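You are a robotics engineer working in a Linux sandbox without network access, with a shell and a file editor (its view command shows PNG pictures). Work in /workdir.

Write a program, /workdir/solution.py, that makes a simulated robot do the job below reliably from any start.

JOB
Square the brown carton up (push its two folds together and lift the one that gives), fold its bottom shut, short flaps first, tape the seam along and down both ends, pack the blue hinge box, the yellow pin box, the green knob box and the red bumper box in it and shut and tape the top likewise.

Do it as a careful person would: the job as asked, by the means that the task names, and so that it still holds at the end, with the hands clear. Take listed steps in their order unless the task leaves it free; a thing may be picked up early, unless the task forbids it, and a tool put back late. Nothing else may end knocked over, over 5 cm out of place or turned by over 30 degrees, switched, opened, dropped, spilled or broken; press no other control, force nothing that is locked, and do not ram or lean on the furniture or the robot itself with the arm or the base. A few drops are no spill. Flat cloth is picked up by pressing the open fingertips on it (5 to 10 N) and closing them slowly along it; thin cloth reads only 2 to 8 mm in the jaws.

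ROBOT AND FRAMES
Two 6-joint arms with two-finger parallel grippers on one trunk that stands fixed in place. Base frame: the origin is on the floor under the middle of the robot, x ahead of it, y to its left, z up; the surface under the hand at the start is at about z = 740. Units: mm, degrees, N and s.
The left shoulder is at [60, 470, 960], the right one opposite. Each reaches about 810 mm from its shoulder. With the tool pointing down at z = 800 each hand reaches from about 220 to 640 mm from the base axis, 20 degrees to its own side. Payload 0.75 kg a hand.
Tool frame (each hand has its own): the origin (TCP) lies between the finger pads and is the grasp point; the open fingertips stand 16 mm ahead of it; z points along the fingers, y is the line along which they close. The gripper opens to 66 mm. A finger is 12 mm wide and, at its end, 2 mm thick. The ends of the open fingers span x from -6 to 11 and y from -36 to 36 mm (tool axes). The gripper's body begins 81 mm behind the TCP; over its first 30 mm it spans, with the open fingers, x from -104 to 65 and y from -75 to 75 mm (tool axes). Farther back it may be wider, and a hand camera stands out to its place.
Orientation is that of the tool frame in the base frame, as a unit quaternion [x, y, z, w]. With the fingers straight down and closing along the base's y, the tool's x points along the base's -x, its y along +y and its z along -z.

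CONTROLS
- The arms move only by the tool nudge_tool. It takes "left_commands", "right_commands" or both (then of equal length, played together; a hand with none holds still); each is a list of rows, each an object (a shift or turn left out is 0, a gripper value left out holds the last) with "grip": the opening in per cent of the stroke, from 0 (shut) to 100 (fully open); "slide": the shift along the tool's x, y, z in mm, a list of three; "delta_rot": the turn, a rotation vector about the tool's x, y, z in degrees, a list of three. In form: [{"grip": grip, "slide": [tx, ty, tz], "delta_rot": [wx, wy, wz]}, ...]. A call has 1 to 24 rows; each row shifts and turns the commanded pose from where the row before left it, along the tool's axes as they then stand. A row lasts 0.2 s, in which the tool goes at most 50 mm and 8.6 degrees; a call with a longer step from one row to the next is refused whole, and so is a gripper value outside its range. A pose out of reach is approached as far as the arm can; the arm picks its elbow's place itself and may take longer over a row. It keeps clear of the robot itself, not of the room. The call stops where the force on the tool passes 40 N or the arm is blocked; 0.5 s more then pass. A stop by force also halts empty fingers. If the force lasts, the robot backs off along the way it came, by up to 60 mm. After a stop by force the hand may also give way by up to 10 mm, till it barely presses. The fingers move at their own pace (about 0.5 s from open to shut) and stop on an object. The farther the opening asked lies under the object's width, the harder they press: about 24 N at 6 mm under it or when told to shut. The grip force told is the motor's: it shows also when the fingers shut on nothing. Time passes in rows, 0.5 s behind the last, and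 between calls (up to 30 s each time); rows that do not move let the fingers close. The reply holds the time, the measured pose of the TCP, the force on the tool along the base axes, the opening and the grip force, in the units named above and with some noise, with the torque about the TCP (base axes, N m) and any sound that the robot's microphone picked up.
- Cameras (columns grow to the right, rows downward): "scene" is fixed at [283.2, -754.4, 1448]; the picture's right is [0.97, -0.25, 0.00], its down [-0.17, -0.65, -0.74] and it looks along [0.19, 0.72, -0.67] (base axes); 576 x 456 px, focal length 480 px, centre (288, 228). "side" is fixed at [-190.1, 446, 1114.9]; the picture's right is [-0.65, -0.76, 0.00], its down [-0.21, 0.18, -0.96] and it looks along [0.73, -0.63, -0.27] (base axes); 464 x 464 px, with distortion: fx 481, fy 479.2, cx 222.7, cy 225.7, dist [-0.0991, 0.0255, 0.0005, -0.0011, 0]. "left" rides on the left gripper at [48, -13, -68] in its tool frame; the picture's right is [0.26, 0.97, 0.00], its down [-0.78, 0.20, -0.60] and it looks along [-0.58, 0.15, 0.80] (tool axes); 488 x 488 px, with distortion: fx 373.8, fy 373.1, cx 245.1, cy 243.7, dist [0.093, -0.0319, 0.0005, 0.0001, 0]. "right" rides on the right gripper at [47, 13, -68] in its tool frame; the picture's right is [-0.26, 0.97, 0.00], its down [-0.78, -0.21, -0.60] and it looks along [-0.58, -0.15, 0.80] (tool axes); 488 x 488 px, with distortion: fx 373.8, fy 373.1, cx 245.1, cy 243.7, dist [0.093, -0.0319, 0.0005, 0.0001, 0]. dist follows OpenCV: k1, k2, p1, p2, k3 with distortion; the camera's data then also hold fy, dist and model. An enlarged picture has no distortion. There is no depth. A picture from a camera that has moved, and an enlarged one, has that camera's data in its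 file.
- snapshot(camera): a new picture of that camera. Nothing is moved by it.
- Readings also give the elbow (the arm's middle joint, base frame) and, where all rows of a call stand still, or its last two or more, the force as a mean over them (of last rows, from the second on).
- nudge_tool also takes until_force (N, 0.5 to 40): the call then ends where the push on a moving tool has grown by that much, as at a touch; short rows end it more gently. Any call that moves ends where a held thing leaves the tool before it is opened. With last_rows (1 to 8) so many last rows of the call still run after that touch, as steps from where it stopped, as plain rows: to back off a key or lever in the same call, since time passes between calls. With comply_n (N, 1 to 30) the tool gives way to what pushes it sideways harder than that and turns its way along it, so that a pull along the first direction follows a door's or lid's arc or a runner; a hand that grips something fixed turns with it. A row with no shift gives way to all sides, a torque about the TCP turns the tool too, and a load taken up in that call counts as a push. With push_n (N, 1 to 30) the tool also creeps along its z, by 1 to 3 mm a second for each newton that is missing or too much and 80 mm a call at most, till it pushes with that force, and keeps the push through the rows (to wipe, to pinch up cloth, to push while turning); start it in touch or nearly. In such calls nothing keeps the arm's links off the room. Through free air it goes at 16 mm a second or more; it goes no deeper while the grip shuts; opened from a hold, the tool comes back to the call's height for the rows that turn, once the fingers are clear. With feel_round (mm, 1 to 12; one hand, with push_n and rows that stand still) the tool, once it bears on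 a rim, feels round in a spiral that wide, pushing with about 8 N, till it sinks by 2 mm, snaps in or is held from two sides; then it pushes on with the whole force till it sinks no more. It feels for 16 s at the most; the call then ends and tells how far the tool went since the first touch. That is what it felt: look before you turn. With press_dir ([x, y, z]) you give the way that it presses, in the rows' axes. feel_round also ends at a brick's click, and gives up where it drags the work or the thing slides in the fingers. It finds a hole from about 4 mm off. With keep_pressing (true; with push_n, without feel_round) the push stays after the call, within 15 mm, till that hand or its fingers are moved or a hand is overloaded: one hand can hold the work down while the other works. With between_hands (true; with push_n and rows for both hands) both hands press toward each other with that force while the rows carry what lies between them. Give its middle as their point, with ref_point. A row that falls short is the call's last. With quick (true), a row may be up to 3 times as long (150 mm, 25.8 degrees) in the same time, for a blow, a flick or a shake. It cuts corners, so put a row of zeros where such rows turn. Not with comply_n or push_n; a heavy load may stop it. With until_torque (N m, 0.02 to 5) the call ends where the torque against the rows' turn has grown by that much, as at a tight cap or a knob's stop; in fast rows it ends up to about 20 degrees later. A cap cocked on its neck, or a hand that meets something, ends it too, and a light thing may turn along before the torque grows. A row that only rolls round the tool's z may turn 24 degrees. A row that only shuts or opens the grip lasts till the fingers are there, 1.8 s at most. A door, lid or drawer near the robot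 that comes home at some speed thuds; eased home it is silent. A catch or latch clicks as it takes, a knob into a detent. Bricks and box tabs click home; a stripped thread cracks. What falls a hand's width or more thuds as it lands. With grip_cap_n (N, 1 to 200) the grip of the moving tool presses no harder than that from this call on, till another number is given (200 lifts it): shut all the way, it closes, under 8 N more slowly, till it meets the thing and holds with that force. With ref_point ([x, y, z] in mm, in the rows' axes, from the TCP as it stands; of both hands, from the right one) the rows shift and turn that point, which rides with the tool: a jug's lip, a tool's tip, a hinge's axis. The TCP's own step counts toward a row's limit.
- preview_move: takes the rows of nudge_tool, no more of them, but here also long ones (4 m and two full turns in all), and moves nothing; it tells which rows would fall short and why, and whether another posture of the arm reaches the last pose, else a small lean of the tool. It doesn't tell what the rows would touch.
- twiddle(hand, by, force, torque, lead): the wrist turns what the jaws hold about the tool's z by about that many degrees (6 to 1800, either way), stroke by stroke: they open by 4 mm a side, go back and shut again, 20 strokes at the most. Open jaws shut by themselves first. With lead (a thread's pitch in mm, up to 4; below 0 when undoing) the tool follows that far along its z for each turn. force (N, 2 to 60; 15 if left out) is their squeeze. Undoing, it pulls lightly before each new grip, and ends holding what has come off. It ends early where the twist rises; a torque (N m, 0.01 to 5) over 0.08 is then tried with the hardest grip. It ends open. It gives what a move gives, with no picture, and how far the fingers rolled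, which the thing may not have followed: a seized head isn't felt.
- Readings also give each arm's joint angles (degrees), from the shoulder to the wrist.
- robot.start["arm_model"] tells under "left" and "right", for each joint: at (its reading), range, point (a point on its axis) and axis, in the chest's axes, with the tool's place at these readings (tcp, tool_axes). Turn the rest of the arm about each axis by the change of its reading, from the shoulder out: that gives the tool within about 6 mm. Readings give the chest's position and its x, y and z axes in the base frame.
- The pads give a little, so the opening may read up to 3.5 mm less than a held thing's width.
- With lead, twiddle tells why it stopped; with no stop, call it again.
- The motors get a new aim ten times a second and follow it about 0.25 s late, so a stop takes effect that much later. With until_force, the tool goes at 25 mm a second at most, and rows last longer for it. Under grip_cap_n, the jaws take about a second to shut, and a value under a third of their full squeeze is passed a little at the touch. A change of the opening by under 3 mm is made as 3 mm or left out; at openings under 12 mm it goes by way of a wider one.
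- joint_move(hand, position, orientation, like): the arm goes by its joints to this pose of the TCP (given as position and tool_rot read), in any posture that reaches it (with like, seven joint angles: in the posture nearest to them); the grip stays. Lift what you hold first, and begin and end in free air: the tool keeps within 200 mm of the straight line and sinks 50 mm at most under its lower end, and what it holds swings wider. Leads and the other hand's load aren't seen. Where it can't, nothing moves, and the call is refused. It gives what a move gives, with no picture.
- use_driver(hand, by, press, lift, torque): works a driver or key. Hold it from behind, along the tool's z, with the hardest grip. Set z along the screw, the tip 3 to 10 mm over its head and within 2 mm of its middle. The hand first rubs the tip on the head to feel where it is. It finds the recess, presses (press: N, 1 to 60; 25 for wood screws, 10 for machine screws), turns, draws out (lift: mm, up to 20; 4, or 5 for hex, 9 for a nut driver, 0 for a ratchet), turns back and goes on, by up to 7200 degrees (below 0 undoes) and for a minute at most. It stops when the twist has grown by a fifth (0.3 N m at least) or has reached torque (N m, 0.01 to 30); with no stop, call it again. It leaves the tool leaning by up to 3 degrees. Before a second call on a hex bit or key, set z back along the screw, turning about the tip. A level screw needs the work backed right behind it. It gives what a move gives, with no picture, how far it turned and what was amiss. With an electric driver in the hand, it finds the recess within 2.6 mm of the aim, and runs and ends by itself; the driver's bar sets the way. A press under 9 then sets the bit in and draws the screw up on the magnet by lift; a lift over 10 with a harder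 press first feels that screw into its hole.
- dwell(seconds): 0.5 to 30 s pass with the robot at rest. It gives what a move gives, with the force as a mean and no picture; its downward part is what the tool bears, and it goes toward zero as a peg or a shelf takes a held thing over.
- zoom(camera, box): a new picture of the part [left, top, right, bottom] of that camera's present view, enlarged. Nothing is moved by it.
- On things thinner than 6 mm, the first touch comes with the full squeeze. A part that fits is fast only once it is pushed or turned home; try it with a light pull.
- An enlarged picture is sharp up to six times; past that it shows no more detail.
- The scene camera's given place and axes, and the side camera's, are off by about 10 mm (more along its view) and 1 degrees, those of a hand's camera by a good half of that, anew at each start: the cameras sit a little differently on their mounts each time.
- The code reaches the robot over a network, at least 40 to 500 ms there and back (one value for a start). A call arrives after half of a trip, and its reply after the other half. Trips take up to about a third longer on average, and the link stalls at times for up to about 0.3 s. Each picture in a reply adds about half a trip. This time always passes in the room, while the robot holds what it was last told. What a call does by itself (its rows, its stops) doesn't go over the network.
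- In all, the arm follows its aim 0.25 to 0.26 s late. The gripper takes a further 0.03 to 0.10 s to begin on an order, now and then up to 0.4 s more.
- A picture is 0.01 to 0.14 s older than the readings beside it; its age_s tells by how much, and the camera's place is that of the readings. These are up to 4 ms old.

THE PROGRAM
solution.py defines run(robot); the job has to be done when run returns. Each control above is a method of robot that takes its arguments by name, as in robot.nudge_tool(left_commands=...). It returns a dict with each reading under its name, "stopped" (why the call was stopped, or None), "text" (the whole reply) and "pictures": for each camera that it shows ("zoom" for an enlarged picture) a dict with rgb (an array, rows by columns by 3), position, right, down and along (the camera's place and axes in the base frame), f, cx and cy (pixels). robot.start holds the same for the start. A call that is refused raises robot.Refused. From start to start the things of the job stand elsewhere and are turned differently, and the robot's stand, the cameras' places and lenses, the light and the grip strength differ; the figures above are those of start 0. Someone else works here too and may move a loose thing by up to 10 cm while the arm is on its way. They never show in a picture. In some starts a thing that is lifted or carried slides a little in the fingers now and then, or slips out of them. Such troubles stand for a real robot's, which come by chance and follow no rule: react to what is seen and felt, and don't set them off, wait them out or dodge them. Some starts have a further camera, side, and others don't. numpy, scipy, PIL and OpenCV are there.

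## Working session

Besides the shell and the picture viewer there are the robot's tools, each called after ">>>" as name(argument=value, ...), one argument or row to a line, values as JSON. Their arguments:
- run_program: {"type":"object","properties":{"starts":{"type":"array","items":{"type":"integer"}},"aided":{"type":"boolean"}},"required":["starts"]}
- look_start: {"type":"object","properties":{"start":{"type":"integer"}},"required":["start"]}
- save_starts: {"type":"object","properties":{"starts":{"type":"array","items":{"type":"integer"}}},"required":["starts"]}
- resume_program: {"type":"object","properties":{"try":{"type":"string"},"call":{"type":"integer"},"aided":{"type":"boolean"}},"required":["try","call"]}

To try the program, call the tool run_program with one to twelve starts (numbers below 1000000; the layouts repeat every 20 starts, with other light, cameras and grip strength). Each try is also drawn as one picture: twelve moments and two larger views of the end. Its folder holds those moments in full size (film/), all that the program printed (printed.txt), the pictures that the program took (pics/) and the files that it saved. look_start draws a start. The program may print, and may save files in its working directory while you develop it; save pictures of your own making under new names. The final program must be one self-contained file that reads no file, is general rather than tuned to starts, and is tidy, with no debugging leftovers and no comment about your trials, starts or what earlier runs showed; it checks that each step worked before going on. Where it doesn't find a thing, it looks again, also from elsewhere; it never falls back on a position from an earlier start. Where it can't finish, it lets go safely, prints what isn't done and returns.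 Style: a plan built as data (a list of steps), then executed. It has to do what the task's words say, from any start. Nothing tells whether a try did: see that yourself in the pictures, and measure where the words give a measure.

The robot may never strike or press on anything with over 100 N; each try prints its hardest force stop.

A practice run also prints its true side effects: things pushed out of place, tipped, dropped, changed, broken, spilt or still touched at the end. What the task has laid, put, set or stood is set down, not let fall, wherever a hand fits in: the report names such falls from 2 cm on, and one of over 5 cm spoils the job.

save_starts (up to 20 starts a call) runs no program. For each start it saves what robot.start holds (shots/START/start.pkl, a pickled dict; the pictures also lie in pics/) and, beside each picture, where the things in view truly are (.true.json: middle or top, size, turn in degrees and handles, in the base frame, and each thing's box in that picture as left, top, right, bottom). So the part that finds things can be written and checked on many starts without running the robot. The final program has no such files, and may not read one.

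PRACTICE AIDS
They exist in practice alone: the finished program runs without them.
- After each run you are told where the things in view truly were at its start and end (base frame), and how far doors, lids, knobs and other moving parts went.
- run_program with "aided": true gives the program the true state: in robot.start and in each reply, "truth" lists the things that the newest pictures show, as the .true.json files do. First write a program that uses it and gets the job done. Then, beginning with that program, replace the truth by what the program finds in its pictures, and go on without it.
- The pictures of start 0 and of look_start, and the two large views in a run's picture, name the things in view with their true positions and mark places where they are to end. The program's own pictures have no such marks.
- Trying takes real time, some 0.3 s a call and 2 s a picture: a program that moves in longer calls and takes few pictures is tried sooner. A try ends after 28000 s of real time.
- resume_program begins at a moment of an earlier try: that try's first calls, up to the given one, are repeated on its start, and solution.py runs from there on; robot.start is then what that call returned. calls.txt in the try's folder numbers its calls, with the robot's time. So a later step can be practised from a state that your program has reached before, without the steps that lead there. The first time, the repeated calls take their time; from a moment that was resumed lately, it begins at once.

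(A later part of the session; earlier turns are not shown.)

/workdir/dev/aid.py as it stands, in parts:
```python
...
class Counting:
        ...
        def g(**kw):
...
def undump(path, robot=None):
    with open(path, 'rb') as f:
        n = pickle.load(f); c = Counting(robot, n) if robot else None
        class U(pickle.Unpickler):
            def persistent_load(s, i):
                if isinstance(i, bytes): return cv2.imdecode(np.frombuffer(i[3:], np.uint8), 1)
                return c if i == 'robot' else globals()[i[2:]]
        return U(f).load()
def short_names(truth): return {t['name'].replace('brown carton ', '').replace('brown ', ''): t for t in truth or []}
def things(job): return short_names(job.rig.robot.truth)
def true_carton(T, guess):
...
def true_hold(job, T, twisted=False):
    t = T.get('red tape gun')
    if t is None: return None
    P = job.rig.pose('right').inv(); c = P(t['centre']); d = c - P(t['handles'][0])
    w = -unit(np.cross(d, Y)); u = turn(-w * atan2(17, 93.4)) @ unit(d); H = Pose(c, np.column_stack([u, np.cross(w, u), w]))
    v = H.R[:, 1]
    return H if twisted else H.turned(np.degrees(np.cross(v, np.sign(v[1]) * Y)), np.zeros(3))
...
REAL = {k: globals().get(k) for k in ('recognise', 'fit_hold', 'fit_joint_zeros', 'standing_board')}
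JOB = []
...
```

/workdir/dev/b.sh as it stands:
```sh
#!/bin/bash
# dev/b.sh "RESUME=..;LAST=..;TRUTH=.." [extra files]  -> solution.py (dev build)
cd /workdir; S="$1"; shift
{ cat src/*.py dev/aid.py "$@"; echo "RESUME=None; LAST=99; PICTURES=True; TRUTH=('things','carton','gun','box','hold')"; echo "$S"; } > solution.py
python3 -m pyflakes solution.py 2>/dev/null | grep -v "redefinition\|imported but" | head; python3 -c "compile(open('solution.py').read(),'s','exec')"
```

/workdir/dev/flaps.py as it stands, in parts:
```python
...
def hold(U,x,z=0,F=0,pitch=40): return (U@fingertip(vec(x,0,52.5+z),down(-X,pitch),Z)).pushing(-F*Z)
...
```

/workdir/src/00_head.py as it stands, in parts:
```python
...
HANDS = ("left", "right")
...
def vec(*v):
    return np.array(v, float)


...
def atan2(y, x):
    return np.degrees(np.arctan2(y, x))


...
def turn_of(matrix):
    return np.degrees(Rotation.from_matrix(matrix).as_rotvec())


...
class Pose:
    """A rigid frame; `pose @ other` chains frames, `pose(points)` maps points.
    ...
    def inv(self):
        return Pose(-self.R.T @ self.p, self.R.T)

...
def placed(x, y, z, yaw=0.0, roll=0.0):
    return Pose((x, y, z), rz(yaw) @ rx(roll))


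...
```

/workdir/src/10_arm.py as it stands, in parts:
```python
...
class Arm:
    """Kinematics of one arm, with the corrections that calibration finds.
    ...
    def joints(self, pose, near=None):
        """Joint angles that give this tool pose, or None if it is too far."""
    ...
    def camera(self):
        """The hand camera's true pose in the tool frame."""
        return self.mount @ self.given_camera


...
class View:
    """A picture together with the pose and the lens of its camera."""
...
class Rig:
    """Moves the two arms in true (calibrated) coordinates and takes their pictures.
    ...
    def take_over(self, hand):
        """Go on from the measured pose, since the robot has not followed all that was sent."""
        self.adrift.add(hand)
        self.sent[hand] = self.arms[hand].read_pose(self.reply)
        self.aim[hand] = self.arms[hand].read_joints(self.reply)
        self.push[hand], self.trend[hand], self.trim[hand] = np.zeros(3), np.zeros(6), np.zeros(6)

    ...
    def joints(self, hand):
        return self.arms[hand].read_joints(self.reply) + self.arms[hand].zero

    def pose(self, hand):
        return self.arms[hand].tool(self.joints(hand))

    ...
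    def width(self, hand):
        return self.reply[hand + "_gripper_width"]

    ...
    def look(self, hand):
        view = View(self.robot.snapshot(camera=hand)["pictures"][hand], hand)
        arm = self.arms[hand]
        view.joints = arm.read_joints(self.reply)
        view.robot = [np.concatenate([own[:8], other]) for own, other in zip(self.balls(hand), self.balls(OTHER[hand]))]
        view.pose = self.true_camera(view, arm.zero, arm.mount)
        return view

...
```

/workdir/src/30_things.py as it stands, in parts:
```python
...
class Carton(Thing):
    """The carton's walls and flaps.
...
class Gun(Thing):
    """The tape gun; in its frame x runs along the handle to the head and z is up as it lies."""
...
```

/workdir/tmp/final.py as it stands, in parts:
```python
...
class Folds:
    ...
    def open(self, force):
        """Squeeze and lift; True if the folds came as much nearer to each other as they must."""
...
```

```bash
cd /workdir && for d in runs/104_start* runs/094_start*; do echo -n "$(basename $d): "; awk '/^== (11|32) /{p=1;n=0;printf "|| "} /^== (12|33) /{p=0} p&&/hold\[/{n++; if(n<=3){match($0,/tw-?[0-9]+ roller\[[^]]*\]/); a=substr($0,RSTART,RLENGTH); match($0,/\| roller\[[^]]*\]/); b=substr($0,RSTART+8,RLENGTH-8); sub(/ roller/,"",a); printf "%s%s ", a, b}}' $d/notes.txt; echo; done
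```

```text
104_start374: || tw-1[-120,-2,30][-122,-5,30] tw-1[-115,-2,12][-117,-4,12] tw-1[-52,2,13][-54,1,12] || tw-1[-119,2,26][-121,-2,26] tw-1[-118,-3,12][-119,-7,12] tw-1[-52,0,12][-54,-4,12] 
104_start416: || tw-1[-120,3,27][-124,-2,25] tw-1[-113,-2,15][-114,-6,12] tw-1[-49,0,15][-51,-5,12] || tw-0[-115,2,27][-117,-3,24] tw-0[-118,-1,14][-121,-5,12] tw-0[-53,0,15][-54,-4,12] 
104_start521: || tw-1[-120,0,27][-122,-5,26] tw-1[-114,-1,13][-119,-5,12] tw-1[-50,2,14][-53,-2,12] || tw-1[-120,3,26][-121,-4,24] tw-1[-115,-3,14][-120,-10,12] tw-1[-49,0,13][-54,-7,12] 
104_start542: || tw-1[-119,-2,30][-121,-1,30] tw-1[-114,-1,13][-115,-4,12] tw-1[-49,0,13][-50,0,12] || tw-1[-118,0,25][-119,-2,25] tw-1[-118,-1,12][-117,-3,12] tw-1[-49,-1,13][-50,-2,12] 
104_start563: || tw-1[-123,-1,27][-121,-7,26] tw-1[-113,1,13][-115,-3,12] tw-1[-56,1,13][-55,-3,12] || tw0[-114,3,27][-116,0,25] tw0[-115,-2,13][-117,-9,12] tw-0[-48,1,13][-50,-4,13] 
104_start584: || tw-0[-119,1,28][-122,-1,26] tw-0[-113,-4,14][-115,-6,13] tw-0[-50,0,14][-53,-2,12] || tw-0[-116,5,26][-120,1,23] tw-0[-115,-2,14][-119,-6,12] tw-0[-49,0,14][-52,-5,12] 
104_start605: || tw-0[-121,-2,27][-123,-3,25] tw-0[-109,1,14][-111,1,12] tw-0[-49,0,14][-51,1,12] || tw-0[-118,3,26][-120,0,25] tw-0[-116,0,13][-119,-3,12] tw-0[-52,2,14][-53,-3,12] 
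104_start626: || tw-1[-120,-2,29][-122,-5,28] tw-1[-114,0,12][-116,-2,12] tw-1[-50,1,13][-52,-2,12] || tw-0[-117,1,29][-118,-5,29] tw-0[-115,-2,12][-119,-7,12] tw-0[-48,0,12][-51,-6,12] 
094_start0: || tw-0[-116,8,27][-119,4,25] tw-0[-115,0,13][-119,-4,12] tw-0[-48,2,13][-51,-3,13] || tw-0[-115,8,27][-119,2,25] tw-0[-114,-1,13][-118,-5,12] tw-0[-46,1,13][-49,-4,12] 
094_start11: || tw-1[-112,-2,28][-115,-4,27] tw-0[-113,-1,13][-117,-6,12] tw-0[-48,3,14][-52,-1,12] || tw-0[-116,4,24][-118,-2,23] tw-0[-114,-1,13][-117,-8,12] tw-0[-47,0,13][-52,-6,12] 
094_start13: || tw-0[-113,7,31][-116,4,28] tw-0[-112,1,14][-114,-2,12] tw-0[-45,1,14][-48,0,12] || tw-0[-116,5,21][-118,0,19] tw-0[-111,-1,13][-114,-5,12] tw-0[-47,0,14][-50,-4,12] 
094_start14: || tw-0[-114,3,27][-116,-1,26] tw-0[-113,3,13][-112,0,13] tw-0[-49,1,13][-50,0,13] || tw-0[-117,2,27][-117,-3,26] tw-0[-114,-3,13][-116,-8,12] tw-0[-48,2,13][-50,-4,12] 
094_start17: || tw-1[-118,-1,27][-120,-1,26] tw-1[-115,2,14][-118,2,12] tw-1[-52,1,13][-55,1,12] || tw-0[-116,1,26][-119,-3,25] tw-1[-117,2,14][-119,-3,12] tw-1[-52,1,14][-56,-6,12] 
094_start18: || tw-0[-118,2,32][-121,-5,31] tw-0[-121,2,12][-123,-3,11] tw0[-50,2,14][-54,-3,12] || tw-0[-117,1,28][-121,-9,28] tw-0[-117,-1,13][-121,-10,12] tw-0[-50,-1,14][-53,-9,12] 
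094_start19: || tw-0[-116,-2,27][-119,-6,26] tw-0[-109,-2,13][-112,-6,12] tw-0[-47,1,14][-51,-2,12] || tw-0[-118,0,25][-119,-5,25] tw-0[-111,-2,13][-113,-7,13] tw-0[-48,-3,12][-50,-7,12] 
094_start2: || tw-1[-119,-4,32][-121,-7,30] tw-0[-112,0,14][-116,-4,12] tw-1[-49,2,14][-52,0,12] || tw-0[-116,0,28][-118,-3,26] tw-0[-116,-1,14][-118,-5,12] tw-0[-49,0,14][-52,-4,12] 
```

```bash
cd /workdir && cat src/35_fit.py && cat dev/off.py | head -60
```

```text
# ---------------------------------------------------------------- fitting shapes to pictures

CORNERS = np.array(list(product((-1, 1), repeat=3)))
# Colours, as the logarithms of red to green and of green to blue.
TINTS = {"brown": (0.24, 0.42), "grey": (0.02, 0.0), "red": (0.68, 0.14), "yellow": (0.24, 1.1),
         "green": (-0.25, 0.27), "blue": (-0.25, -0.18)}
EDGES = [(i, j) for j in range(8) for i in range(j) if np.abs(CORNERS[i] - CORNERS[j]).sum() == 2]


def corners(solids):
    return np.vstack([pose(half * CORNERS) for pose, half in solids])


def edges(solids):
    return corners(solids).reshape(-1, 8, 3)[:, EDGES].reshape(-1, 2, 3)


def behind(eye, points, solids):
    """Which of the points a cuboid hides from the eye."""
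    hidden = np.zeros(len(points), bool)
    for pose, half in solids:
        start, ways = pose.inv()(eye), (points - eye) @ pose.R + 1e-9
        a, b = (-half - start) / ways, (half - start) / ways
        enter, leave = np.minimum(a, b).max(1), np.maximum(a, b).min(1)
        hidden |= (enter < leave) & (leave > 0) & (enter < 1 - 1.5 / np.linalg.norm(ways, axis=1))
    return hidden


def behind_balls(eye, points, centres, radii):
    ways, length = unit(points - eye), np.linalg.norm(points - eye, axis=1, keepdims=True)
    along = np.clip(ways @ (centres - eye).T, 0, length)
    return (np.linalg.norm(eye + along[..., None] * ways[:, None] - centres, axis=-1) < radii).any(1)


def strength(step):
    """From 0 to 1, how plainly a step of the three colour channels shows an edge."""
    size = np.linalg.norm(step, axis=-1)
    return size / (size + 0.07)


def on_lines(lines, shares):
    return lines[:, :1] + shares[..., None] * (lines[:, 1:] - lines[:, :1])


def normals_of(pixels):
    return unit(pixels[..., -1, :] - pixels[..., 0, :] + 1e-9)[..., ::-1] * (1, -1)


class Picture:
    """A view made ready for fitting things to it."""
    BEARINGS = 12   # of the edges that the coarse search tells apart

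    def __init__(self, view):
        self.view, self.eye = view, view.pose.p
        red, green, blue = cv2.split(np.log(cv2.GaussianBlur(view.rgb.astype(np.float32), (0, 0), 0.8) + 14))
        self.colours = np.dstack([(red + green + blue) / 3, 2 * (red - green), green - blue])
        self.tints = np.argmin([np.hypot(red - green - a, green - blue - b) for a, b in TINTS.values()], axis=0)

    def shows(self, points, solids=()):
        return (self.view.inside(self.view.pixels(points)) & ~behind(self.eye, points, solids)
                & ~behind_balls(self.eye, points, *self.view.robot))

    def painted(self, points, tint):
        """Whether the picture has this tint where the points show."""
        pixels = self.view.pixels(points)
        inside = self.view.inside(pixels)
        columns, rows = np.moveaxis((pixels * inside[..., None]).round().astype(int), -1, 0)
        return inside & (self.tints[rows, columns] == list(TINTS).index(tint))

    def redness(self, points):
        return sample(self.colours[..., 1], self.view.pixels(points))

    def pieces(self, thing, length=26):
        """A thing's lines, cut into pieces of so many pixels: the number of each one's line, and shares along it."""
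        lines = thing.lines()
        ends = self.view.pixels(lines)
        counts = np.clip(np.round(np.linalg.norm(ends[:, 1] - ends[:, 0], axis=-1) / length + 0.2), 0, 20).astype(int)
        line = np.repeat(np.arange(len(lines)), counts)
        before = np.arange(len(line)) - np.searchsorted(line, line)
        return line, (before[:, None] + np.linspace(0.06, 0.94, 8)) / counts[line, None]

    def shown_pieces(self, thing):
        line, shares = self.pieces(thing)
        shown = self.shows(on_lines(thing.lines()[line], shares[:, [0, 3, 7]]).reshape(-1, 3), thing.body())
        return line[shown.reshape(-1, 3).all(1)], shares[shown.reshape(-1, 3).all(1)]

    def profiles(self, pixels, reach):
        """For each piece, how much an edge stands out at each half pixel to its side."""
        offsets, normals = np.arange(-reach - 8, reach + 8.1, 0.5), normals_of(pixels)[:, None, None]
        sides = [cv2.remap(self.colours, np.float32(pixels[:, None] + (offsets[:, None, None] + side) * normals
                                                    ).reshape(len(pixels), -1, 2),
                           None, cv2.INTER_LINEAR, borderMode=cv2.BORDER_REPLICATE) for side in (1, -1)]
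        plain = strength((sides[0] - sides[1]).reshape(len(pixels), len(offsets), -1, 3).mean(2))
        gain = gaussian_filter1d(plain, reach / 4, axis=1) - gaussian_filter1d(plain, 12 + reach, axis=1)
        return gain * (np.abs(offsets) <= reach)

    def quality(self, thing, reach=3):
        """How well a thing's lines lie on the picture's edges; about 0.2 where it truly is."""
        line, shares = self.shown_pieces(thing)
        if len(line) < 6:
            return 0.0
        gain = self.profiles(self.view.pixels(on_lines(thing.lines()[line], shares)), reach)
        spots = thing.spots()[self.shows(thing.spots())]
        paint = self.painted(spots, thing.tint).sum() / (len(spots) + 0.1)
        return gain[:, gain.shape[1] // 2].sum() / (len(line) + 10) * min(1, paint / 0.35)

    def fit(self, first, reaches=(24, 12, 6, 3)):
        """The thing, moved a little so that its lines lie best on the picture's edges."""
        spread = first.spread()
        state, random = np.zeros(len(spread)), np.random.default_rng(0)
        for reach in reaches:
            line, shares = self.shown_pieces(first.moved(state))
            if len(line) < 6:
                break
            pixels, *others = [self.view.pixels(on_lines(first.moved(state + step).lines()[line], shares))
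                               for step in [0, *np.diag(spread / 50)]]
            slopes = 50 * ((others - pixels).mean(2) * normals_of(pixels)).sum(-1)
            gain, mean = self.profiles(pixels, reach), np.zeros(len(spread))
            cover = np.linalg.inv(np.eye(len(spread)) + 4 * len(spread) * slopes @ slopes.T / len(line) / reach ** 2)
            for _ in range(9):
                tries = random.multivariate_normal(mean, cover, 900)
                at = np.clip(np.round(2 * tries @ slopes) + gain.shape[1] // 2, 0, gain.shape[1] - 1).astype(int)
                scores = gain[np.arange(len(line)), at].sum(1) - 0.12 * ((tries + state / spread) ** 2).sum(1)
                best = tries[np.argsort(-scores)[:60]]
                mean, cover = best.mean(0), 0.2 * cover + np.cov(best.T)
            state = state + mean * spread
        return first.moved(state)

    @cached_property
    def edge_maps(self):
        """At half size, for each bearing: how much an edge that faces that way stands out near each pixel."""
        small, maps = cv2.resize(self.colours, None, fx=0.5, fy=0.5, interpolation=cv2.INTER_AREA), []
        x, y = np.meshgrid(np.arange(-7, 8), np.arange(-7, 8))
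        for bearing in np.arange(self.BEARINGS) * 180 / self.BEARINGS:
            across, along = x * cos(bearing) + y * sin(bearing), y * cos(bearing) - x * sin(bearing)
            kernel = across * np.exp(-across ** 2 / 1.5 - along ** 2 / 25)
            plain = cv2.dilate(strength(cv2.filter2D(small, -1, 1.5 * kernel / np.abs(kernel).sum())), np.ones((3, 3)))
            maps.append(cv2.GaussianBlur(plain, (0, 0), 1.2) - cv2.GaussianBlur(plain, (0, 0), 8))
        return np.array(maps)

    def search(self, thing, reach, turns, count=4):
        """The thing at the places on its level, within reach, where it is likeliest to be."""
        steps, found = np.arange(-reach, reach + 1, 6), []
        for angle in turns:
            shifts = np.array(list(product(steps, steps, [0])))
            turned = thing.moved(vec(0, 0, 0, 0, 0, angle))
            paint = self.painted(turned.spots() + shifts[:, None], thing.tint).mean(1)
            shifts, paint = shifts[paint > 0.3], np.minimum(paint[paint > 0.3], 0.6)
            if not len(shifts):
                continue
            middle = shifts.mean(0)
            there = turned.moved(np.r_[middle, 0, 0, 0])
            line, shares = self.pieces(there, 36)
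            points = on_lines(there.lines()[line], shares[:, 3:5])
            points = points[~behind(self.eye, points[:, 0], there.body())]
            normals = normals_of(self.view.pixels(points))
            bearings = np.round(atan2(normals[:, 1], normals[:, 0]) * self.BEARINGS / 180).astype(int) % self.BEARINGS
            pixels = self.view.pixels(points[:, 0] - middle + shifts[:, None])
            inside = self.view.inside(pixels)
            columns, rows = np.moveaxis((pixels / 2 * inside[..., None]).astype(int), -1, 0)
            scores = (self.edge_maps[bearings, rows, columns] * inside).sum(1) / (inside.sum(1) + len(points) / 3 + 1)
            found += [(scores[i] * paint[i], np.r_[shifts[i], 0, 0, angle]) for i in np.argsort(-scores * paint)[:12]]
        kept = []
        for _, six in sorted(found, key=lambda pair: -pair[0]):
            if len(kept) < count and all(norm(six - other) > 16 for other in kept):
                kept.append(six)
        return [thing.moved(six) for six in kept]

    def locate(self, thing, reach, turns):
        """The thing where it fits the picture best; where it was expected wins a close call."""
        fits = [self.bend(self.fit(thing))] + [self.fit(start) for start in self.search(thing, reach, turns)]
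        best = max(fits, key=lambda fit: self.quality(fit) + 0.01 * (fit is fits[0]))
        return self.polish(best if best is fits[0] else self.bend(best))

    def bend(self, thing):
        """Try each of the thing's hinges through its whole range."""
        for hinge in thing.hinges():
            bent = self.fit(max(thing.bent(hinge), key=lambda other: self.quality(other, 6)), (8, 3))
            if self.quality(bent) > self.quality(thing) + 0.012:
                thing = bent
        return thing

    def polish(self, thing):
        """Edges that run close together can hold a fit, so it is also tried from a little to each side."""
        starts = [thing.moved(np.r_[shift, 0, 0, 0]) for shift in (0 * X, 4 * X, -4 * X, 4 * Y, -4 * Y)]
        return max([thing] + [self.fit(start, (5, 3)) for start in starts], key=self.quality)
import glob,sys,os
for f in sorted(glob.glob('/workdir/src/*.py'))+['/workdir/dev/aid.py']: exec(compile(open(f).read(),f,'exec'))
RESUME=None; LAST=99; PICTURES=True; TRUTH=('things','carton','gun','box','hold')
from PIL import Image
def ortho(v,z,x0,x1,y0,y1,res=1.0,grid=50,F=None):
    xs=np.arange(x1,x0,-res); ys=np.arange(y1,y0,-res)
    P=np.stack([*np.meshgrid(xs,ys,indexing='ij'),np.full((len(xs),len(ys)),z)],-1)
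    u=v.pixels(P if F is None else F(P)).astype(np.float32); im=cv2.remap(v.rgb,u[...,0],u[...,1],cv2.INTER_CUBIC)
    if grid:
        for x in range(-(-x0//grid)*grid,x1,grid):
            r=int((x1-x)/res); im[min(r,len(xs)-1),::3]=(0,255,255); cv2.putText(im,str(x),(0,r),0,.35,(255,255,255))
        for y in range(-(-y0//grid)*grid,y1,grid):
            c=int((y1-y)/res); im[::3,min(c,len(ys)-1)]=(0,255,255); cv2.putText(im,str(y),(c,10),0,.35,(255,255,255))
    return im
def show(ims,cols=None,name='a',scale=1,labels=None):
    ims=[cv2.resize(i,None,fx=scale,fy=scale,interpolation=cv2.INTER_AREA if scale<1 else cv2.INTER_CUBIC) for i in ims]
    for i,l in zip(ims,labels or []): cv2.putText(i,str(l),(2,12),0,.42,(255,255,0))
    cols=cols or len(ims); h=max(i.shape[0] for i in ims); w=max(i.shape[1] for i in ims)
    M=np.zeros((h*(-(-len(ims)//cols)),w*cols,3),np.uint8)
    for k,i in enumerate(ims): M[k//cols*h:k//cols*h+i.shape[0],k%cols*w:k%cols*w+i.shape[1]]=i
    Image.fromarray(M).save(f'/workdir/tmp/{name}.png')
```

```bash
cd /workdir && ls runs/104_start374/see_2[3-9]*hold* | tr '\n' ' '; awk '/^== 10 /,/^== 12 /' runs/104_start374/notes.txt | cut -c1-220; cat runs/103_start374/pics/289_right.json | head -c 600; ls runs/104_start374/pics | grep -c png; grep -n "class View" -A28 src/10_arm.py; grep -n "def look" -A14 src/10_arm.py
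```

```text
runs/104_start374/see_231_hold.pk runs/104_start374/see_234_hold.pk runs/104_start374/see_237_hold.pk runs/104_start374/see_245_hold.pk runs/104_start374/see_250_hold.pk runs/104_start374/see_255_hold.pk runs/104_start374/see_257_hold.pk runs/104_start374/see_264_hold.pk runs/104_start374/see_266_hold.pk runs/104_start374/see_270_hold.pk runs/104_start374/see_272_hold.pk runs/104_start374/see_274_hold.pk runs/104_start374/see_276_hold.pk runs/104_start374/see_283_hold.pk == 10 tape the bottom's first end
   #243 heard rip
   #244 heard rip
#245 hold[-49,-15,-4] phi44 tw-7 roller[-135,7,-31] Le[-1,-2,5] f[1,-1,-27] w66 Re[1,-6,1] f[-8,6,7] w23 | d[1,-4,0] r[0,0,0] k2 u[90,90,90,90] | roller[-137,-1,-34] lean-14
   #246 heard rip
#246 wall top Le[-1,-1,5] f[1,-1,-28] w66 Re[1,-6,1] f[-7,6,6] w23 | d[1,-4,0] r[0,0,0] k2 u[90,90,90,90] | roller[-139,1,-5] lean-14
-- 11.ck call 248 24s peak27 [380,-190,876] yaw128 k2 u[90,90,90,90]
== 11 tape the bottom's seam
#250 hold[-52,-15,-5] phi43 tw-1 roller[-120,-2,30] Le[-1,-1,5] f[-1,2,-28] w66 Re[-1,-1,3] f[-1,-2,5] w22 | d[0,-4,0] r[0,0,0] k2 u[90,90,90,90] | roller[-122,-5,30] lean12
   #254 heard rip
#255 hold[-52,-15,-5] phi43 tw-1 roller[-115,-2,12] Le[-1,-1,5] f[1,-2,-28] w66 Re[1,1,0] f[-7,-2,-3] w22 | d[0,-4,0] r[0,0,0] k2 u[90,90,90,90] | roller[-117,-4,12] lean11
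   #256 heard rip,rip
#257 hold[-52,-15,-5] phi43 tw-1 roller[-52,2,13] Le[-1,-1,5] f[1,-2,-28] w66 Re[0,-3,1] f[-5,-1,-3] w22 | d[0,-4,0] r[0,0,0] k2 u[90,90,90,90] | roller[-54,1,12] lean11
#258 left off Le[-1,-2,-4] f[0,0,0] w66 Re[-1,-3,1] f[-3,0,-4] w22 | d[0,-4,0] r[0,0,0] k2 u[90,90,90,90] | roller[-54,1,12] lean11
   #263 heard rip,rip
#264 hold[-52,-15,-5] phi43 tw-1 roller[23,-2,13] Le[1,0,6] f[-3,5,-15] w0 Re[2,-1,1] f[-2,0,-5] w22 | d[-1,-5,0] r[0,0,0] k2 u[90,90,90,90] | roller[19,-2,12] lean12
   #265 heard rip,rip,rip
#266 hold[-52,-15,-5] phi43 tw-1 roller[106,0,14] Le[1,0,6] f[-4,6,-15] w0 Re[1,-1,2] f[2,4,-5] w22 | d[-1,-5,0] r[0,0,0] k2 u[90,90,90,90] | roller[104,-1,12] lean11
#266 rolled Le[1,0,6] f[-4,6,-15] w0 Re[1,-1,2] f[2,4,-5] w22 | d[-1,-5,0] r[0,0,0] k2 u[90,90,90,90] | roller[104,-1,12] lean11
-- 12.ck call 267 72s peak27 [380,-190,876] yaw128 k2 u[90,90,90,90]
== 12 tape the bottom's last end
{"position": [383.8, -311.2, 1152.9], "right": [-0.4221, 0.9039, -0.0692], "down": [0.2159, 0.1744, 0.9607], "along": [0.8805, 0.3905, -0.2688], "f": 373.8, "cx": 245.1, "cy": 243.7, "fy": 373.1, "dist": [0.093, -0.0319, 0.0005, 0.0001, 0], "model": "radial", "age_s": 0.026}99
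140:class View:
141-    """A picture together with the pose and the lens of its camera."""
142-
143-    def __init__(self, picture, camera):
144-        self.camera = camera
145-        self.rgb = picture["rgb"]
146-        self.given = self.pose = picture_pose(picture)
147-        self.focal = vec(picture["f"], picture.get("fy", picture["f"]))
148-        self.centre = vec(picture["cx"], picture["cy"])
149-        self.dist = np.array(picture.get("dist", np.zeros(5)), float)
150-        self.joints = None   # as read, of the camera's arm
151-        self.robot = None    # centres and radii of balls that fill what shows of the robot
152-
153-    def pixels(self, points, pose=None):
154-        """Where points show; those behind or far beside the camera land far outside."""
155-        local = (pose or self.pose).inv()(points)
156-        xy = local[..., :2] / np.maximum(local[..., 2:], 1e-3)
157-        r2 = np.minimum((xy ** 2).sum(-1, keepdims=True), 1.5)
158-        xy = xy * (1 + self.dist[0] * r2 + self.dist[1] * r2 ** 2)
159-        return np.clip(xy * self.focal + self.centre - 0.5, -1e4, 1e4)
160-
161-    def local_rays(self, pixels):
162-        xy = seen = (np.asarray(pixels, float) + 0.5 - self.centre) / self.focal
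163-        for _ in range(6):
164-            r2 = (xy ** 2).sum(-1, keepdims=True)
165-            xy = seen / (1 + self.dist[0] * r2 + self.dist[1] * r2 ** 2)
166-        return unit(np.concatenate([xy, np.ones_like(xy[..., :1])], -1))
167-
168-    def inside(self, pixels, border=3):
437:    def look(self, hand):
438-        view = View(self.robot.snapshot(camera=hand)["pictures"][hand], hand)
439-        arm = self.arms[hand]
440-        view.joints = arm.read_joints(self.reply)
441-        view.robot = [np.concatenate([own[:8], other]) for own, other in zip(self.balls(hand), self.balls(OTHER[hand]))]
442-        view.pose = self.true_camera(view, arm.zero, arm.mount)
443-        return view
444-
445-    def true_camera(self, view, zero, mount):
446-        arm = self.arms[view.camera]
447-        return arm.tool(view.joints + zero) @ mount @ arm.tool(view.joints).inv() @ (view.given + arm.offset)
448-
```

```bash
cd /workdir && cat > tmp/r1.py <<'EOF'
exec(open('/workdir/dev/off.py').read())
import json
d = undump('/workdir/runs/104_start374/see_255_hold.pk'); job, v0 = d['job'], d['view']; JOB[:] = [job]
arm = job.rig.arms['right']
C = true_carton(short_names(d['truth']), job.carton).pose; print('dev true carton', C.p, C.yaw)
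C = placed(383, -188, 876, 128)
def load(n):
    j = json.load(open(f'/workdir/runs/103_start374/pics/{n}_right.json')); j['rgb'] = np.array(Image.open(f'/workdir/runs/103_start374/pics/{n}_right.png').convert('RGB'))
    v = View(j, 'right')
    cam = arm.tool(v0.joints).inv() @ (v0.given + arm.offset)
    v.joints = arm.joints((v.given + arm.offset) @ cam.inv(), v0.joints) if 0 else None
    return v, cam
import inspect; print(inspect.getsource(Arm.joints)); print(inspect.getsource(Rig.pose))
for n in (279, 283, 289, 292, 296, 298, 300):
    v, cam = load(n)
    tool = v0.pose @ v0.given.inv() @ v.given @ arm.camera.inv()
    H = REAL['fit_hold'](job, v); g = job.hold.inv()
    G = C.inv() @ tool @ H
    print(n, 'hold', g.p, 'roller', G(Gun.ROLLER) - Carton.LID * Z, 'blade', G(vec(131,-21,0)) - Carton.LID * Z, 'lean', atan2(-G.R[0,0], -G.R[2,0]), 'tw', np.degrees(np.arcsin(H.inv().R[0, 1])))
EOF
python3 tmp/r1.py
```

```text
dev true carton [ 379.7 -190.5  876.2] 128.3232826037815
    def joints(self, pose, near=None):
        """Joint angles that give this tool pose, or None if it is too far."""
        w = pose.p - self.HAND * pose.R[:, 2] - self.shoulder
        r, d, a = np.hypot(w[0], w[1]), norm(w), norm(self.UPPER)
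        c = (a * a + d * d - self.FORE ** 2) / (2 * a * d)
        if abs(c) > 1:
            return None
        upper = atan2(r, w[2]) - np.degrees(np.arccos(c))
        fore = atan2(r - a * sin(upper), w[2] - a * cos(upper)) % 360
        waist, lift = atan2(w[1], w[0]), upper - atan2(self.UPPER[0], self.UPPER[2])
        M = (rz(waist) @ ry(fore)).T @ pose.R
        bend = np.degrees(np.arccos(np.clip(M[2, 2], -1, 1)))
        both = [vec(waist, lift, fore - lift, atan2(s * M[1, 2], s * M[0, 2]), s * bend,
                    atan2(s * M[2, 1], -s * M[2, 0])) for s in (1, -1)]
        if near is None:
            return both[0]
        return near + min((wrap(q - near) for q in both), key=lambda dq: np.abs(dq).sum())

    def pose(self, hand):
        return self.arms[hand].tool(self.joints(hand))

279 hold [-51.7 -15.   -4.8] roller [-128.6   23.3  -48.2] blade [-157.8   24.3  -44.4] lean -13.603559961640027 tw -7.162343800159678
283 hold [-51.7 -15.   -4.8] roller [-132.8  -24.3   27.6] blade [-156.2  -20.7   45.1] lean 16.63058798687928 tw -5.695381309557186
289 hold [-42.6 -15.   -8.2] roller [-137.8    7.9   13. ] blade [-161.    9.   31.] lean 16.85921540510502 tw -5.330600917652439
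292 hold [-42.4 -15.   -8.3] roller [-122.     8.6   32.2] blade [-145.5    9.7   50. ] lean 16.284731332186933 tw -5.208596562084131
296 hold [-42.3 -15.   -8.4] roller [-116.4    8.8   18. ] blade [-140.    10.    35.5] lean 15.559690429124716 tw -5.188593546626747
298 hold [-42.6 -15.   -8.1] roller [-64.7   7.6  19.6] blade [-88.3   8.8  37.2] lean 15.78488554820318 tw -5.203296930603423
300 hold [-42.4 -15.   -8.3] roller [-187.5   15.1   38. ] blade [-216.    16.3   45.2] lean -6.821778068985036 tw -4.9994126212318655
```

```bash
cd /workdir && sed -n '175,436p' src/10_arm.py
```

```text
    The joints are soft, so each command is aimed off by what friction, sag and
    the wanted force will take away.
    """
    STROKE = 66.0
    sounds = ""
    PARKED = {"left": vec(-15, -25, 115, 0, 85, -15), "right": vec(15, -25, 115, 0, 85, 15)}

    def __init__(self, robot):
        self.robot = robot
        self.reply = robot.start
        self.arms = {h: Arm(h, robot.start) for h in HANDS}
        self.sent, self.aim, self.push, self.trend, self.trim, self.load = {}, {}, {}, {}, {}, {}
        self.held = {hand: [] for hand in HANDS}   # balls in the tool frame
        self.point = {hand: np.zeros(3) for hand in HANDS}   # where in the tool frame forces act
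        self.blocks = {}                           # the things to keep clear of, by name
        self.adrift = set()                        # the hands whose command is only guessed
        for hand in HANDS:
            self.load[hand] = (0.0, np.zeros(3))
            self.take_over(hand)

    def take_over(self, hand):
        """Go on from the measured pose, since the robot has not followed all that was sent."""
        self.adrift.add(hand)
        self.sent[hand] = self.arms[hand].read_pose(self.reply)
        self.aim[hand] = self.arms[hand].read_joints(self.reply)
        self.push[hand], self.trend[hand], self.trim[hand] = np.zeros(3), np.zeros(6), np.zeros(6)

    def shift(self, by):
        """The arms have turned out to stand this far from where they were taken to."""
        for hand, arm in self.arms.items():
            arm.shoulder, arm.offset, self.sent[hand] = arm.shoulder + by, arm.offset + by, self.sent[hand] + by

    def joints(self, hand):
        return self.arms[hand].read_joints(self.reply) + self.arms[hand].zero

    def pose(self, hand):
        return self.arms[hand].tool(self.joints(hand))

    def aimed(self, hand):
        return self.arms[hand].tool(self.aim[hand] + self.arms[hand].zero).pushing(self.push[hand])

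    def width(self, hand):
        return self.reply[hand + "_gripper_width"]

    def call(self, control, **arguments):
        try:
            self.reply = getattr(self.robot, control)(**arguments)
        except self.robot.Refused as why:
            raise Refused(why) from why
        self.sounds += str(self.reply.get("heard", ""))
        if self.reply["stopped"]:   # both arms go slack, also one that stood still
            for hand in HANDS:
                self.take_over(hand)

    def heard(self):
        """The sounds since this was last asked."""
        sounds, self.sounds = self.sounds, ""
        return sounds

    def wait(self, seconds=0.5):
        self.call("dwell", seconds=seconds)

    def grip(self, hand, width, **options):
        """Set the opening in mm; returns the opening that the fingers came to."""
        rows = [{"grip": float(np.clip(100 * width / self.STROKE, 0, 100))}]
        self.call("nudge_tool", **{hand + "_commands": rows}, **options)
        return self.width(hand)

    def command(self, hand, q, force):
        """The pose to send so that the arm comes to these true joint angles."""
        arm, (weight, middle) = self.arms[hand], self.load[hand]
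        read = q - arm.zero
        self.trend[hand] = np.clip(self.trend[hand] + (read - self.aim[hand]) / 0.2, -1, 1)
        self.aim[hand], self.push[hand] = read, force
        past = (arm.FRICTION * self.trend[hand] + self.trim[hand] + arm.sag(q)
                + arm.give(q, force, arm.tool(q)(self.point[hand])) + arm.give(q, weight * Z, arm.tool(q)(middle)))
        return arm.tool(np.clip(read + past, arm.LOW + 0.5, arm.HIGH - 0.5))

    def play(self, tracks):
        """Run equally long lists of (true joint angles, force)."""
        rows = {h: [] for h in tracks}
        for points in zip(*tracks.values()):
            goals = {h: self.command(h, *point) for h, point in zip(tracks, points)}
            count = max(1, int(np.ceil(max(np.divide(self.sent[h].gap(goals[h]), (48, 8.3)).max() for h in goals))))
            for hand, goal in goals.items():
                for left in range(count, 0, -1):
                    pose = self.sent[hand].toward(goal, 1 / left)
                    step, self.sent[hand] = self.sent[hand].inv() @ pose, pose
                    rows[hand].append({"slide": step.p.tolist(), "delta_rot": turn_of(step.R).tolist()})
        for first in range(0, len(rows[hand]), 24):
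            self.call("nudge_tool", **{h + "_commands": r[first:first + 24] for h, r in rows.items()})
            if self.reply["stopped"]:
                raise Stopped(self.reply["stopped"])
            if "out of reach" in self.reply["text"]:
                for hand in tracks:
                    self.take_over(hand)
                    self.anchor(hand)
                raise OutOfReach("the arm cannot follow its way")

    def tracks(self, paths, step=35.0, swing=7.0):
        """Joint angles and forces along straight lines through equally many poses for each hand."""
        here = {h: self.aimed(h) for h in paths}
        tracks = {h: [(self.aim[h] + self.arms[h].zero, None)] for h in paths}
        for goals in zip(*paths.values()):
            gaps = np.array([(*here[h].gap(goal), norm(goal.force - here[h].force)) for h, goal in zip(paths, goals)])
            done, stride = 0.0, 1 / max(1, np.ceil((gaps / (step, swing, step)).max()))
            while done < 0.9999:
                for share in np.minimum(1, done + stride / 2 ** np.arange(6)):
                    poses = {h: here[h].toward(goal, share) for h, goal in zip(paths, goals)}
                    joints = {h: self.arms[h].joints(poses[h], tracks[h][-1][0]) for h in paths}
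                    for hand, q in joints.items():
                        if self.arms[hand].margin(q) < 1.5:
                            raise Failed(f"the {hand} hand cannot reach {poses[hand].p.round()}")
                    if all(np.abs(q - tracks[h][-1][0]).max() < 11 for h, q in joints.items()):
                        break
                for hand in paths:
                    tracks[hand].append((joints[hand], poses[hand].force))
                done = share
            here = dict(zip(paths, goals))
        return {h: track[1:] for h, track in tracks.items()}

    def move_both(self, paths, step=35.0, swing=7.0):
        self.play(self.tracks(paths, step, swing))

    def move(self, hand, *poses, **pace):
        self.move_both({hand: poses}, **pace)

    def swing(self, goals, step=38.0):
        """Go to these true joint angles (a set for each hand), straight in joint space."""
        starts = {h: self.aim[h] + self.arms[h].zero for h in goals}
        count = 1
        for hand, goal in goals.items():
            self.trim[hand] = np.zeros(6)
            poses = [self.arms[hand].tool(q) for q in np.linspace(starts[hand], goal, 13)]
            gaps = np.array([a.gap(b) for a, b in zip(poses, poses[1:])])
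            count = max(count, int(np.ceil(12 * (gaps / (step, step / 5)).max())))
        self.play({h: [(q, np.zeros(3)) for q in np.linspace(starts[h], goal, count + 1)[1:]]
                   for h, goal in goals.items()})

    def solids(self, but=()):
        return [solid for name, thing in self.blocks.items() if name not in but for solid in thing.solids()]

    def balls(self, hand):
        centres, radii = self.arms[hand].balls(self.joints(hand), self.width(hand), self.held[hand])
        return centres[0], radii

    def clearance(self, hand, postures, but=()):
        """For each posture, how near the arm comes to a block or to the other arm."""
        centres, radii = self.arms[hand].balls(postures, self.width(hand), self.held[hand])
        theirs, sizes = self.balls(OTHER[hand])
        gaps = [(cdist(centres.reshape(-1, 3), theirs) - sizes).min(1).reshape(len(centres), -1)]
        for pose, half in self.solids(but):
            beyond = np.abs(pose.inv()(centres)) - half
            gaps.append(np.linalg.norm(np.maximum(beyond, 0), axis=-1) + np.minimum(beyond.max(-1), 0))
        return (np.min(gaps, 0) - radii).min(1)

    def route(self, hand, goal, room=30.0):
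        """Postures to swing through so that the arm gets to the goal clear of everything."""
        arm, weights = self.arms[hand], vec(7, 7, 5, 2.5, 3.5, 1.5)
        ends = np.array([self.aim[hand] + arm.zero, goal])
        near = self.clearance(hand, ends) - 2

        def length(*postures):
            return np.linalg.norm(np.diff(postures, axis=0) * weights, axis=1).sum()

        def free(a, b):
            postures = np.linspace(a, b, 2 + int(length(a, b) / 15))
            away = np.linalg.norm((postures[:, None] - ends) * weights, axis=-1)
            return (self.clearance(hand, postures) >= np.minimum(room, (near + 0.12 * away).min(1))).all()

        if free(*ends):
            return [goal]
        random, reached, routes = np.random.default_rng(0), ([], []), []
        for i in range(900):
            middle = ends[0] + random.uniform() * (ends[1] - ends[0])
            via = np.clip(middle + random.normal(size=6) * (50 + i / 3) / weights,
                          arm.LOW + arm.zero + 5, arm.HIGH + arm.zero - 5)
            linked = [free(end, via) for end in ends]
            if all(linked):
                routes.append([via, goal])
            elif any(linked):
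                side = linked.index(True)
                reached[side].append(via)
                for other in sorted(reached[1 - side], key=lambda q: length(q, via))[:2]:
                    if free(via, other):
                        routes.append([other, via, goal] if side else [via, other, goal])
            if len(routes) >= 12:
                break
        if not routes:
            raise Failed(f"the {hand} arm finds no free way")
        return min(routes, key=lambda vias: length(ends[0], *vias))

    def ease(self, hand, poses, but=()):
        """The least of the degrees left to the joints on a way, and the millimetres of room where it starts."""
        return max(room if q is None else min(room, self.clearance(hand, q, but)[0])
                   for room, q in self.arms[hand].ways(poses))

    def travel(self, hand, *poses, step=38.0):
        """Go through free air to the first of these poses, in a posture that suits them all."""
        self.go(hand, self.arms[hand].posture(poses, self.joints(hand)), step)

    def go(self, hand, goal, step=38.0):
        for q in self.route(hand, goal):
            try:
                self.swing({hand: q}, step)
            except OutOfReach:   # rows cannot always lead the wrist through its straight posture
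                self.jump(hand, q)
        shift, twist = self.pose(hand).gap(self.aimed(hand))
        if shift > 18 or twist > 6 or np.abs(self.joints(hand) - goal).max() > 30:
            self.jump(hand, goal)
        elif hand in self.adrift or shift > 8 or twist > 2:
            with suppress(Refused):
                self.jump(hand, goal)

    def back_off(self, hand):
        """Draw the empty hand back, the way that leaves it the most room."""
        pose = self.aimed(hand)
        ways = [pose.back(60), pose + 60 * Z, pose.back(30) + 30 * Z]
        joints = [self.arms[hand].joints(way, self.joints(hand)) for way in ways]
        rooms = [self.clearance(hand, q)[0] if self.arms[hand].margin(q) > 3 else -np.inf for q in joints]
        with suppress(Failed):
            self.move(hand, ways[np.argmax(rooms)], step=12)

    def parked(self, hand):
        return norm(self.joints(hand) - self.PARKED[hand]) < 10

    def park(self, *hands):
        for hand in hands:
            self.go(hand, self.PARKED[hand])

    def jump(self, hand, q):
        """Let the robot find its own way to these true joint angles; the command is then known exactly."""
        arm = self.arms[hand]
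        aim = np.clip(q - arm.zero + arm.sag(q), arm.LOW + 0.5, arm.HIGH - 0.5)
        pose = arm.tool(aim)
        self.call("joint_move", hand=hand, position=(pose.p - arm.offset).tolist(),
                  orientation=Rotation.from_matrix(pose.R).as_quat().tolist(),
                  like=np.insert(aim * arm.mirror, 2, 0).tolist())
        self.take_over(hand)
        if not self.reply["stopped"]:
            self.sent[hand], self.aim[hand] = pose, q - arm.zero
            self.adrift.discard(hand)

    def anchor(self, hand):
        """If a hand's command is only guessed, set it to where the hand is."""
        if hand in self.adrift:
            with suppress(Refused):
                self.jump(hand, self.joints(hand))

    def settle(self, hands, within=1.0, tries=4):
        """In free air, aim off by what the joints still fall short."""
        for _ in range(tries):
            off = [h for h in hands if max(self.pose(h).gap(self.aimed(h))) > within]
            if not off:
                return
            for hand in off:
                miss = self.aim[hand] - self.arms[hand].read_joints(self.reply)
                self.trim[hand] = self.trim[hand] + 0.8 * miss
                self.trend[hand] = np.clip(self.trend[hand] + miss / 0.4, -1, 1)
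            self.move_both({h: [self.aimed(h)] for h in off})
```

```bash
cd /workdir && cat > tmp/p3.py <<'EOF'
def run(robot):
    job, _ = undump('/workdir/runs/104_start374/11.ck', robot); JOB[:] = [job]; rig = job.rig
    rig.reply = robot.start
    for h in HANDS: rig.take_over(h)
    T = things(job); print(T['red tape gun']); print(robot.start['text'][-300:] if 0 else robot.start.get('heard'), rig.width('right'))
    t = T['red tape gun']; P = rig.pose('right').inv()
    print('centre in tool', P(t['centre']), 'handle', P(t['handles'][0]))
    for tw in (False, True):
        g = true_hold(job, T, tw).inv(); print('true', g.p, 'phi', atan2(-g.R[2, 2], g.R[0, 2]), 'tw', np.degrees(np.arcsin(g.R[0, 1])))
    v = rig.look('right'); H = REAL['fit_hold'](job, v); g = H.inv()
    print('fit', g.p, 'phi', atan2(-g.R[2, 2], g.R[0, 2]), 'tw', np.degrees(np.arcsin(g.R[0, 1])), 'rpt', turn_of((Pose(R=Gun.GRASP.R) @ H).R), 'centre', H.p)
    rig.look('left'); rig.robot.zoom(camera='scene', box=[100, 100, 400, 340])
EOF
dev/b.sh "" tmp/p3.py
```

```text
(no output)
```

>>> resume_program(
  try="103_start374",
  call=258,
  aided=true,
)

```text
start 374: the program ran to its end; ended at 487 s after 3 calls; force stops 0; side effects: spares carton back bottom is still touched; spares carton front bottom is still touched; spares gun is still touched; picture: runs/105_start374/film.png
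truly, at the start (base frame, mm): brown carton middle [449.0, -124.0, 742.0], turned -100.0 degrees; blue hinge box middle [388.0, 191.0, 769.0], turned -88.0 degrees; brown carton inside top [405.0, -116.0, 828.0], turned -100.0 degrees; yellow pin box middle [392.0, 77.0, 764.0], turned -88.0 degrees; green knob box middle [478.0, 194.0, 769.0], turned -88.0 degrees; red bumper box middle [482.0, 79.0, 761.0], turned -88.0 degrees; spares board middle [435.0, 138.0, 744.0], turned -88.0 degrees; brown carton left bottom flap middle [367.0, -74.0, 749.0], turned to 0.0 degrees (shut 90.0, open 0.0); brown carton front bottom flap middle [357.0, -107.0, 742.0], turned to 0.0 degrees (shut 90.0, open 0.0); brown carton back bottom flap middle [327.0, -275.0, 752.0], turned to 0.0 degrees (shut 90.0, open 0.0); brown carton left wall middle [456.0, -90.0, 749.0], turned to 2.0 degrees (shut 90.0, open 0.0); brown carton back wall middle [419.0, -291.0, 752.0], turned to 178.0 degrees (shut 90.0, open 0.0); brown carton left top flap middle [544.0, -106.0, 749.0], turned to 0.0 degrees (shut 90.0, open 0.0); brown carton front top flap middle [542.0, -141.0, 742.0], turned to 0.0 degrees (shut 90.0, open 0.0); brown carton back top flap middle [511.0, -308.0, 752.0], turned to 0.0 degrees (shut 90.0, open 0.0)
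truly, at the end (base frame, mm): brown carton middle [311.0, -243.0, 876.0], turned -52.0 degrees; blue hinge box middle [388.0, 191.0, 769.0], turned -88.0 degrees; brown carton inside top [380.0, -190.0, 921.0], turned -52.0 degrees; yellow pin box middle [392.0, 77.0, 764.0], turned -88.0 degrees; green knob box middle [478.0, 194.0, 769.0], turned -88.0 degrees; red bumper box middle [482.0, 79.0, 761.0], turned -88.0 degrees; brown carton left bottom flap middle [332.0, -130.0, 923.0], turned to 90.0 degrees (shut 90.0, open 0.0); brown carton front bottom flap middle [345.0, -217.0, 927.0], turned to 90.3 degrees (shut 90.0, open 0.0); red tape gun middle [424.0, -251.0, 1089.0], turned -95.0 degrees; brown carton back bottom flap middle [417.0, -167.0, 927.0], turned to 90.3 degrees (shut 90.0, open 0.0); brown carton left wall middle [307.0, -95.0, 876.0], turned to 88.5 degrees (shut 90.0, open 0.0); brown carton back wall middle [451.0, -141.0, 876.0], turned to 91.5 degrees (shut 90.0, open 0.0); brown carton right bottom flap middle [430.0, -254.0, 923.0], turned to 90.0 degrees (shut 90.0, open 0.0); brown carton left top flap middle [307.0, -95.0, 786.0], turned to 0.0 degrees (shut 90.0, open 0.0); brown carton front top flap middle [314.0, -241.0, 783.0], turned to 4.5 degrees (shut 90.0, open 0.0); brown carton right wall middle [456.0, -288.0, 876.0], turned to 88.5 degrees (shut 90.0, open 0.0)
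truly, parts that move: brown carton left bottom flap turns from 90 (shut) to 0 (open) degrees: 0 at the start, 0 to 127.2 on the way, 90 at the end; brown carton front bottom flap turns from 90 (shut) to 0 (open) degrees: 0 at the start, -1.4 to 90.3 on the way, 90.3 at the end; brown carton back bottom flap turns from 90 (shut) to 0 (open) degrees: 0 at the start, -2.6 to 90.3 on the way, 90.3 at the end; brown carton left wall turns from 90 (shut) to 0 (open) degrees: 2 at the start, 2 to 135 on the way, 88.5 at the end; brown carton back wall turns from 90 (shut) to 0 (open) degrees: 178 at the start, 45 to 178 on the way, 91.5 at the end; brown carton left top flap turns from 90 (shut) to 0 (open) degrees: 0 at the start, 0 to 0 on the way, 0 at the end; brown carton front top flap turns from 90 (shut) to 0 (open) degrees: 0 at the start, -2.1 to 11.8 on the way, 4.5 at the end; brown carton back top flap turns from 90 (shut) to 0 (open) degrees: 0 at the start, -9 to 3.8 on the way, 0.1 at the end
{'name': 'red tape gun', 'centre': [424.0, -251.0, 1089.0], 'size': [307.0, 125.0, 58.0], 'yaw': -95.0, 'tilt': 80, 'foot_top_z': [924.0, 1255.0], 'handles': [[416.0, -213.0, 1176.0]]}
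None 21.6
centre in tool [ 30.8 -17.9  35.2] handle [-36.3   0.5 -29.9]
true [-46.9 -17.2   3.8] phi 45.845703185480986 tw -3.1277440938826784e-05
true [-46.9 -17.2   3.8] phi 45.848861085530295 tw -0.8508980055518925
fit [-42.3 -14.1  -8.3] phi 35.66680998688738 tw -5.192859603900911 rpt [2.1 9.4 5. ] centre [ 30.9 -17.6  28.2]
```

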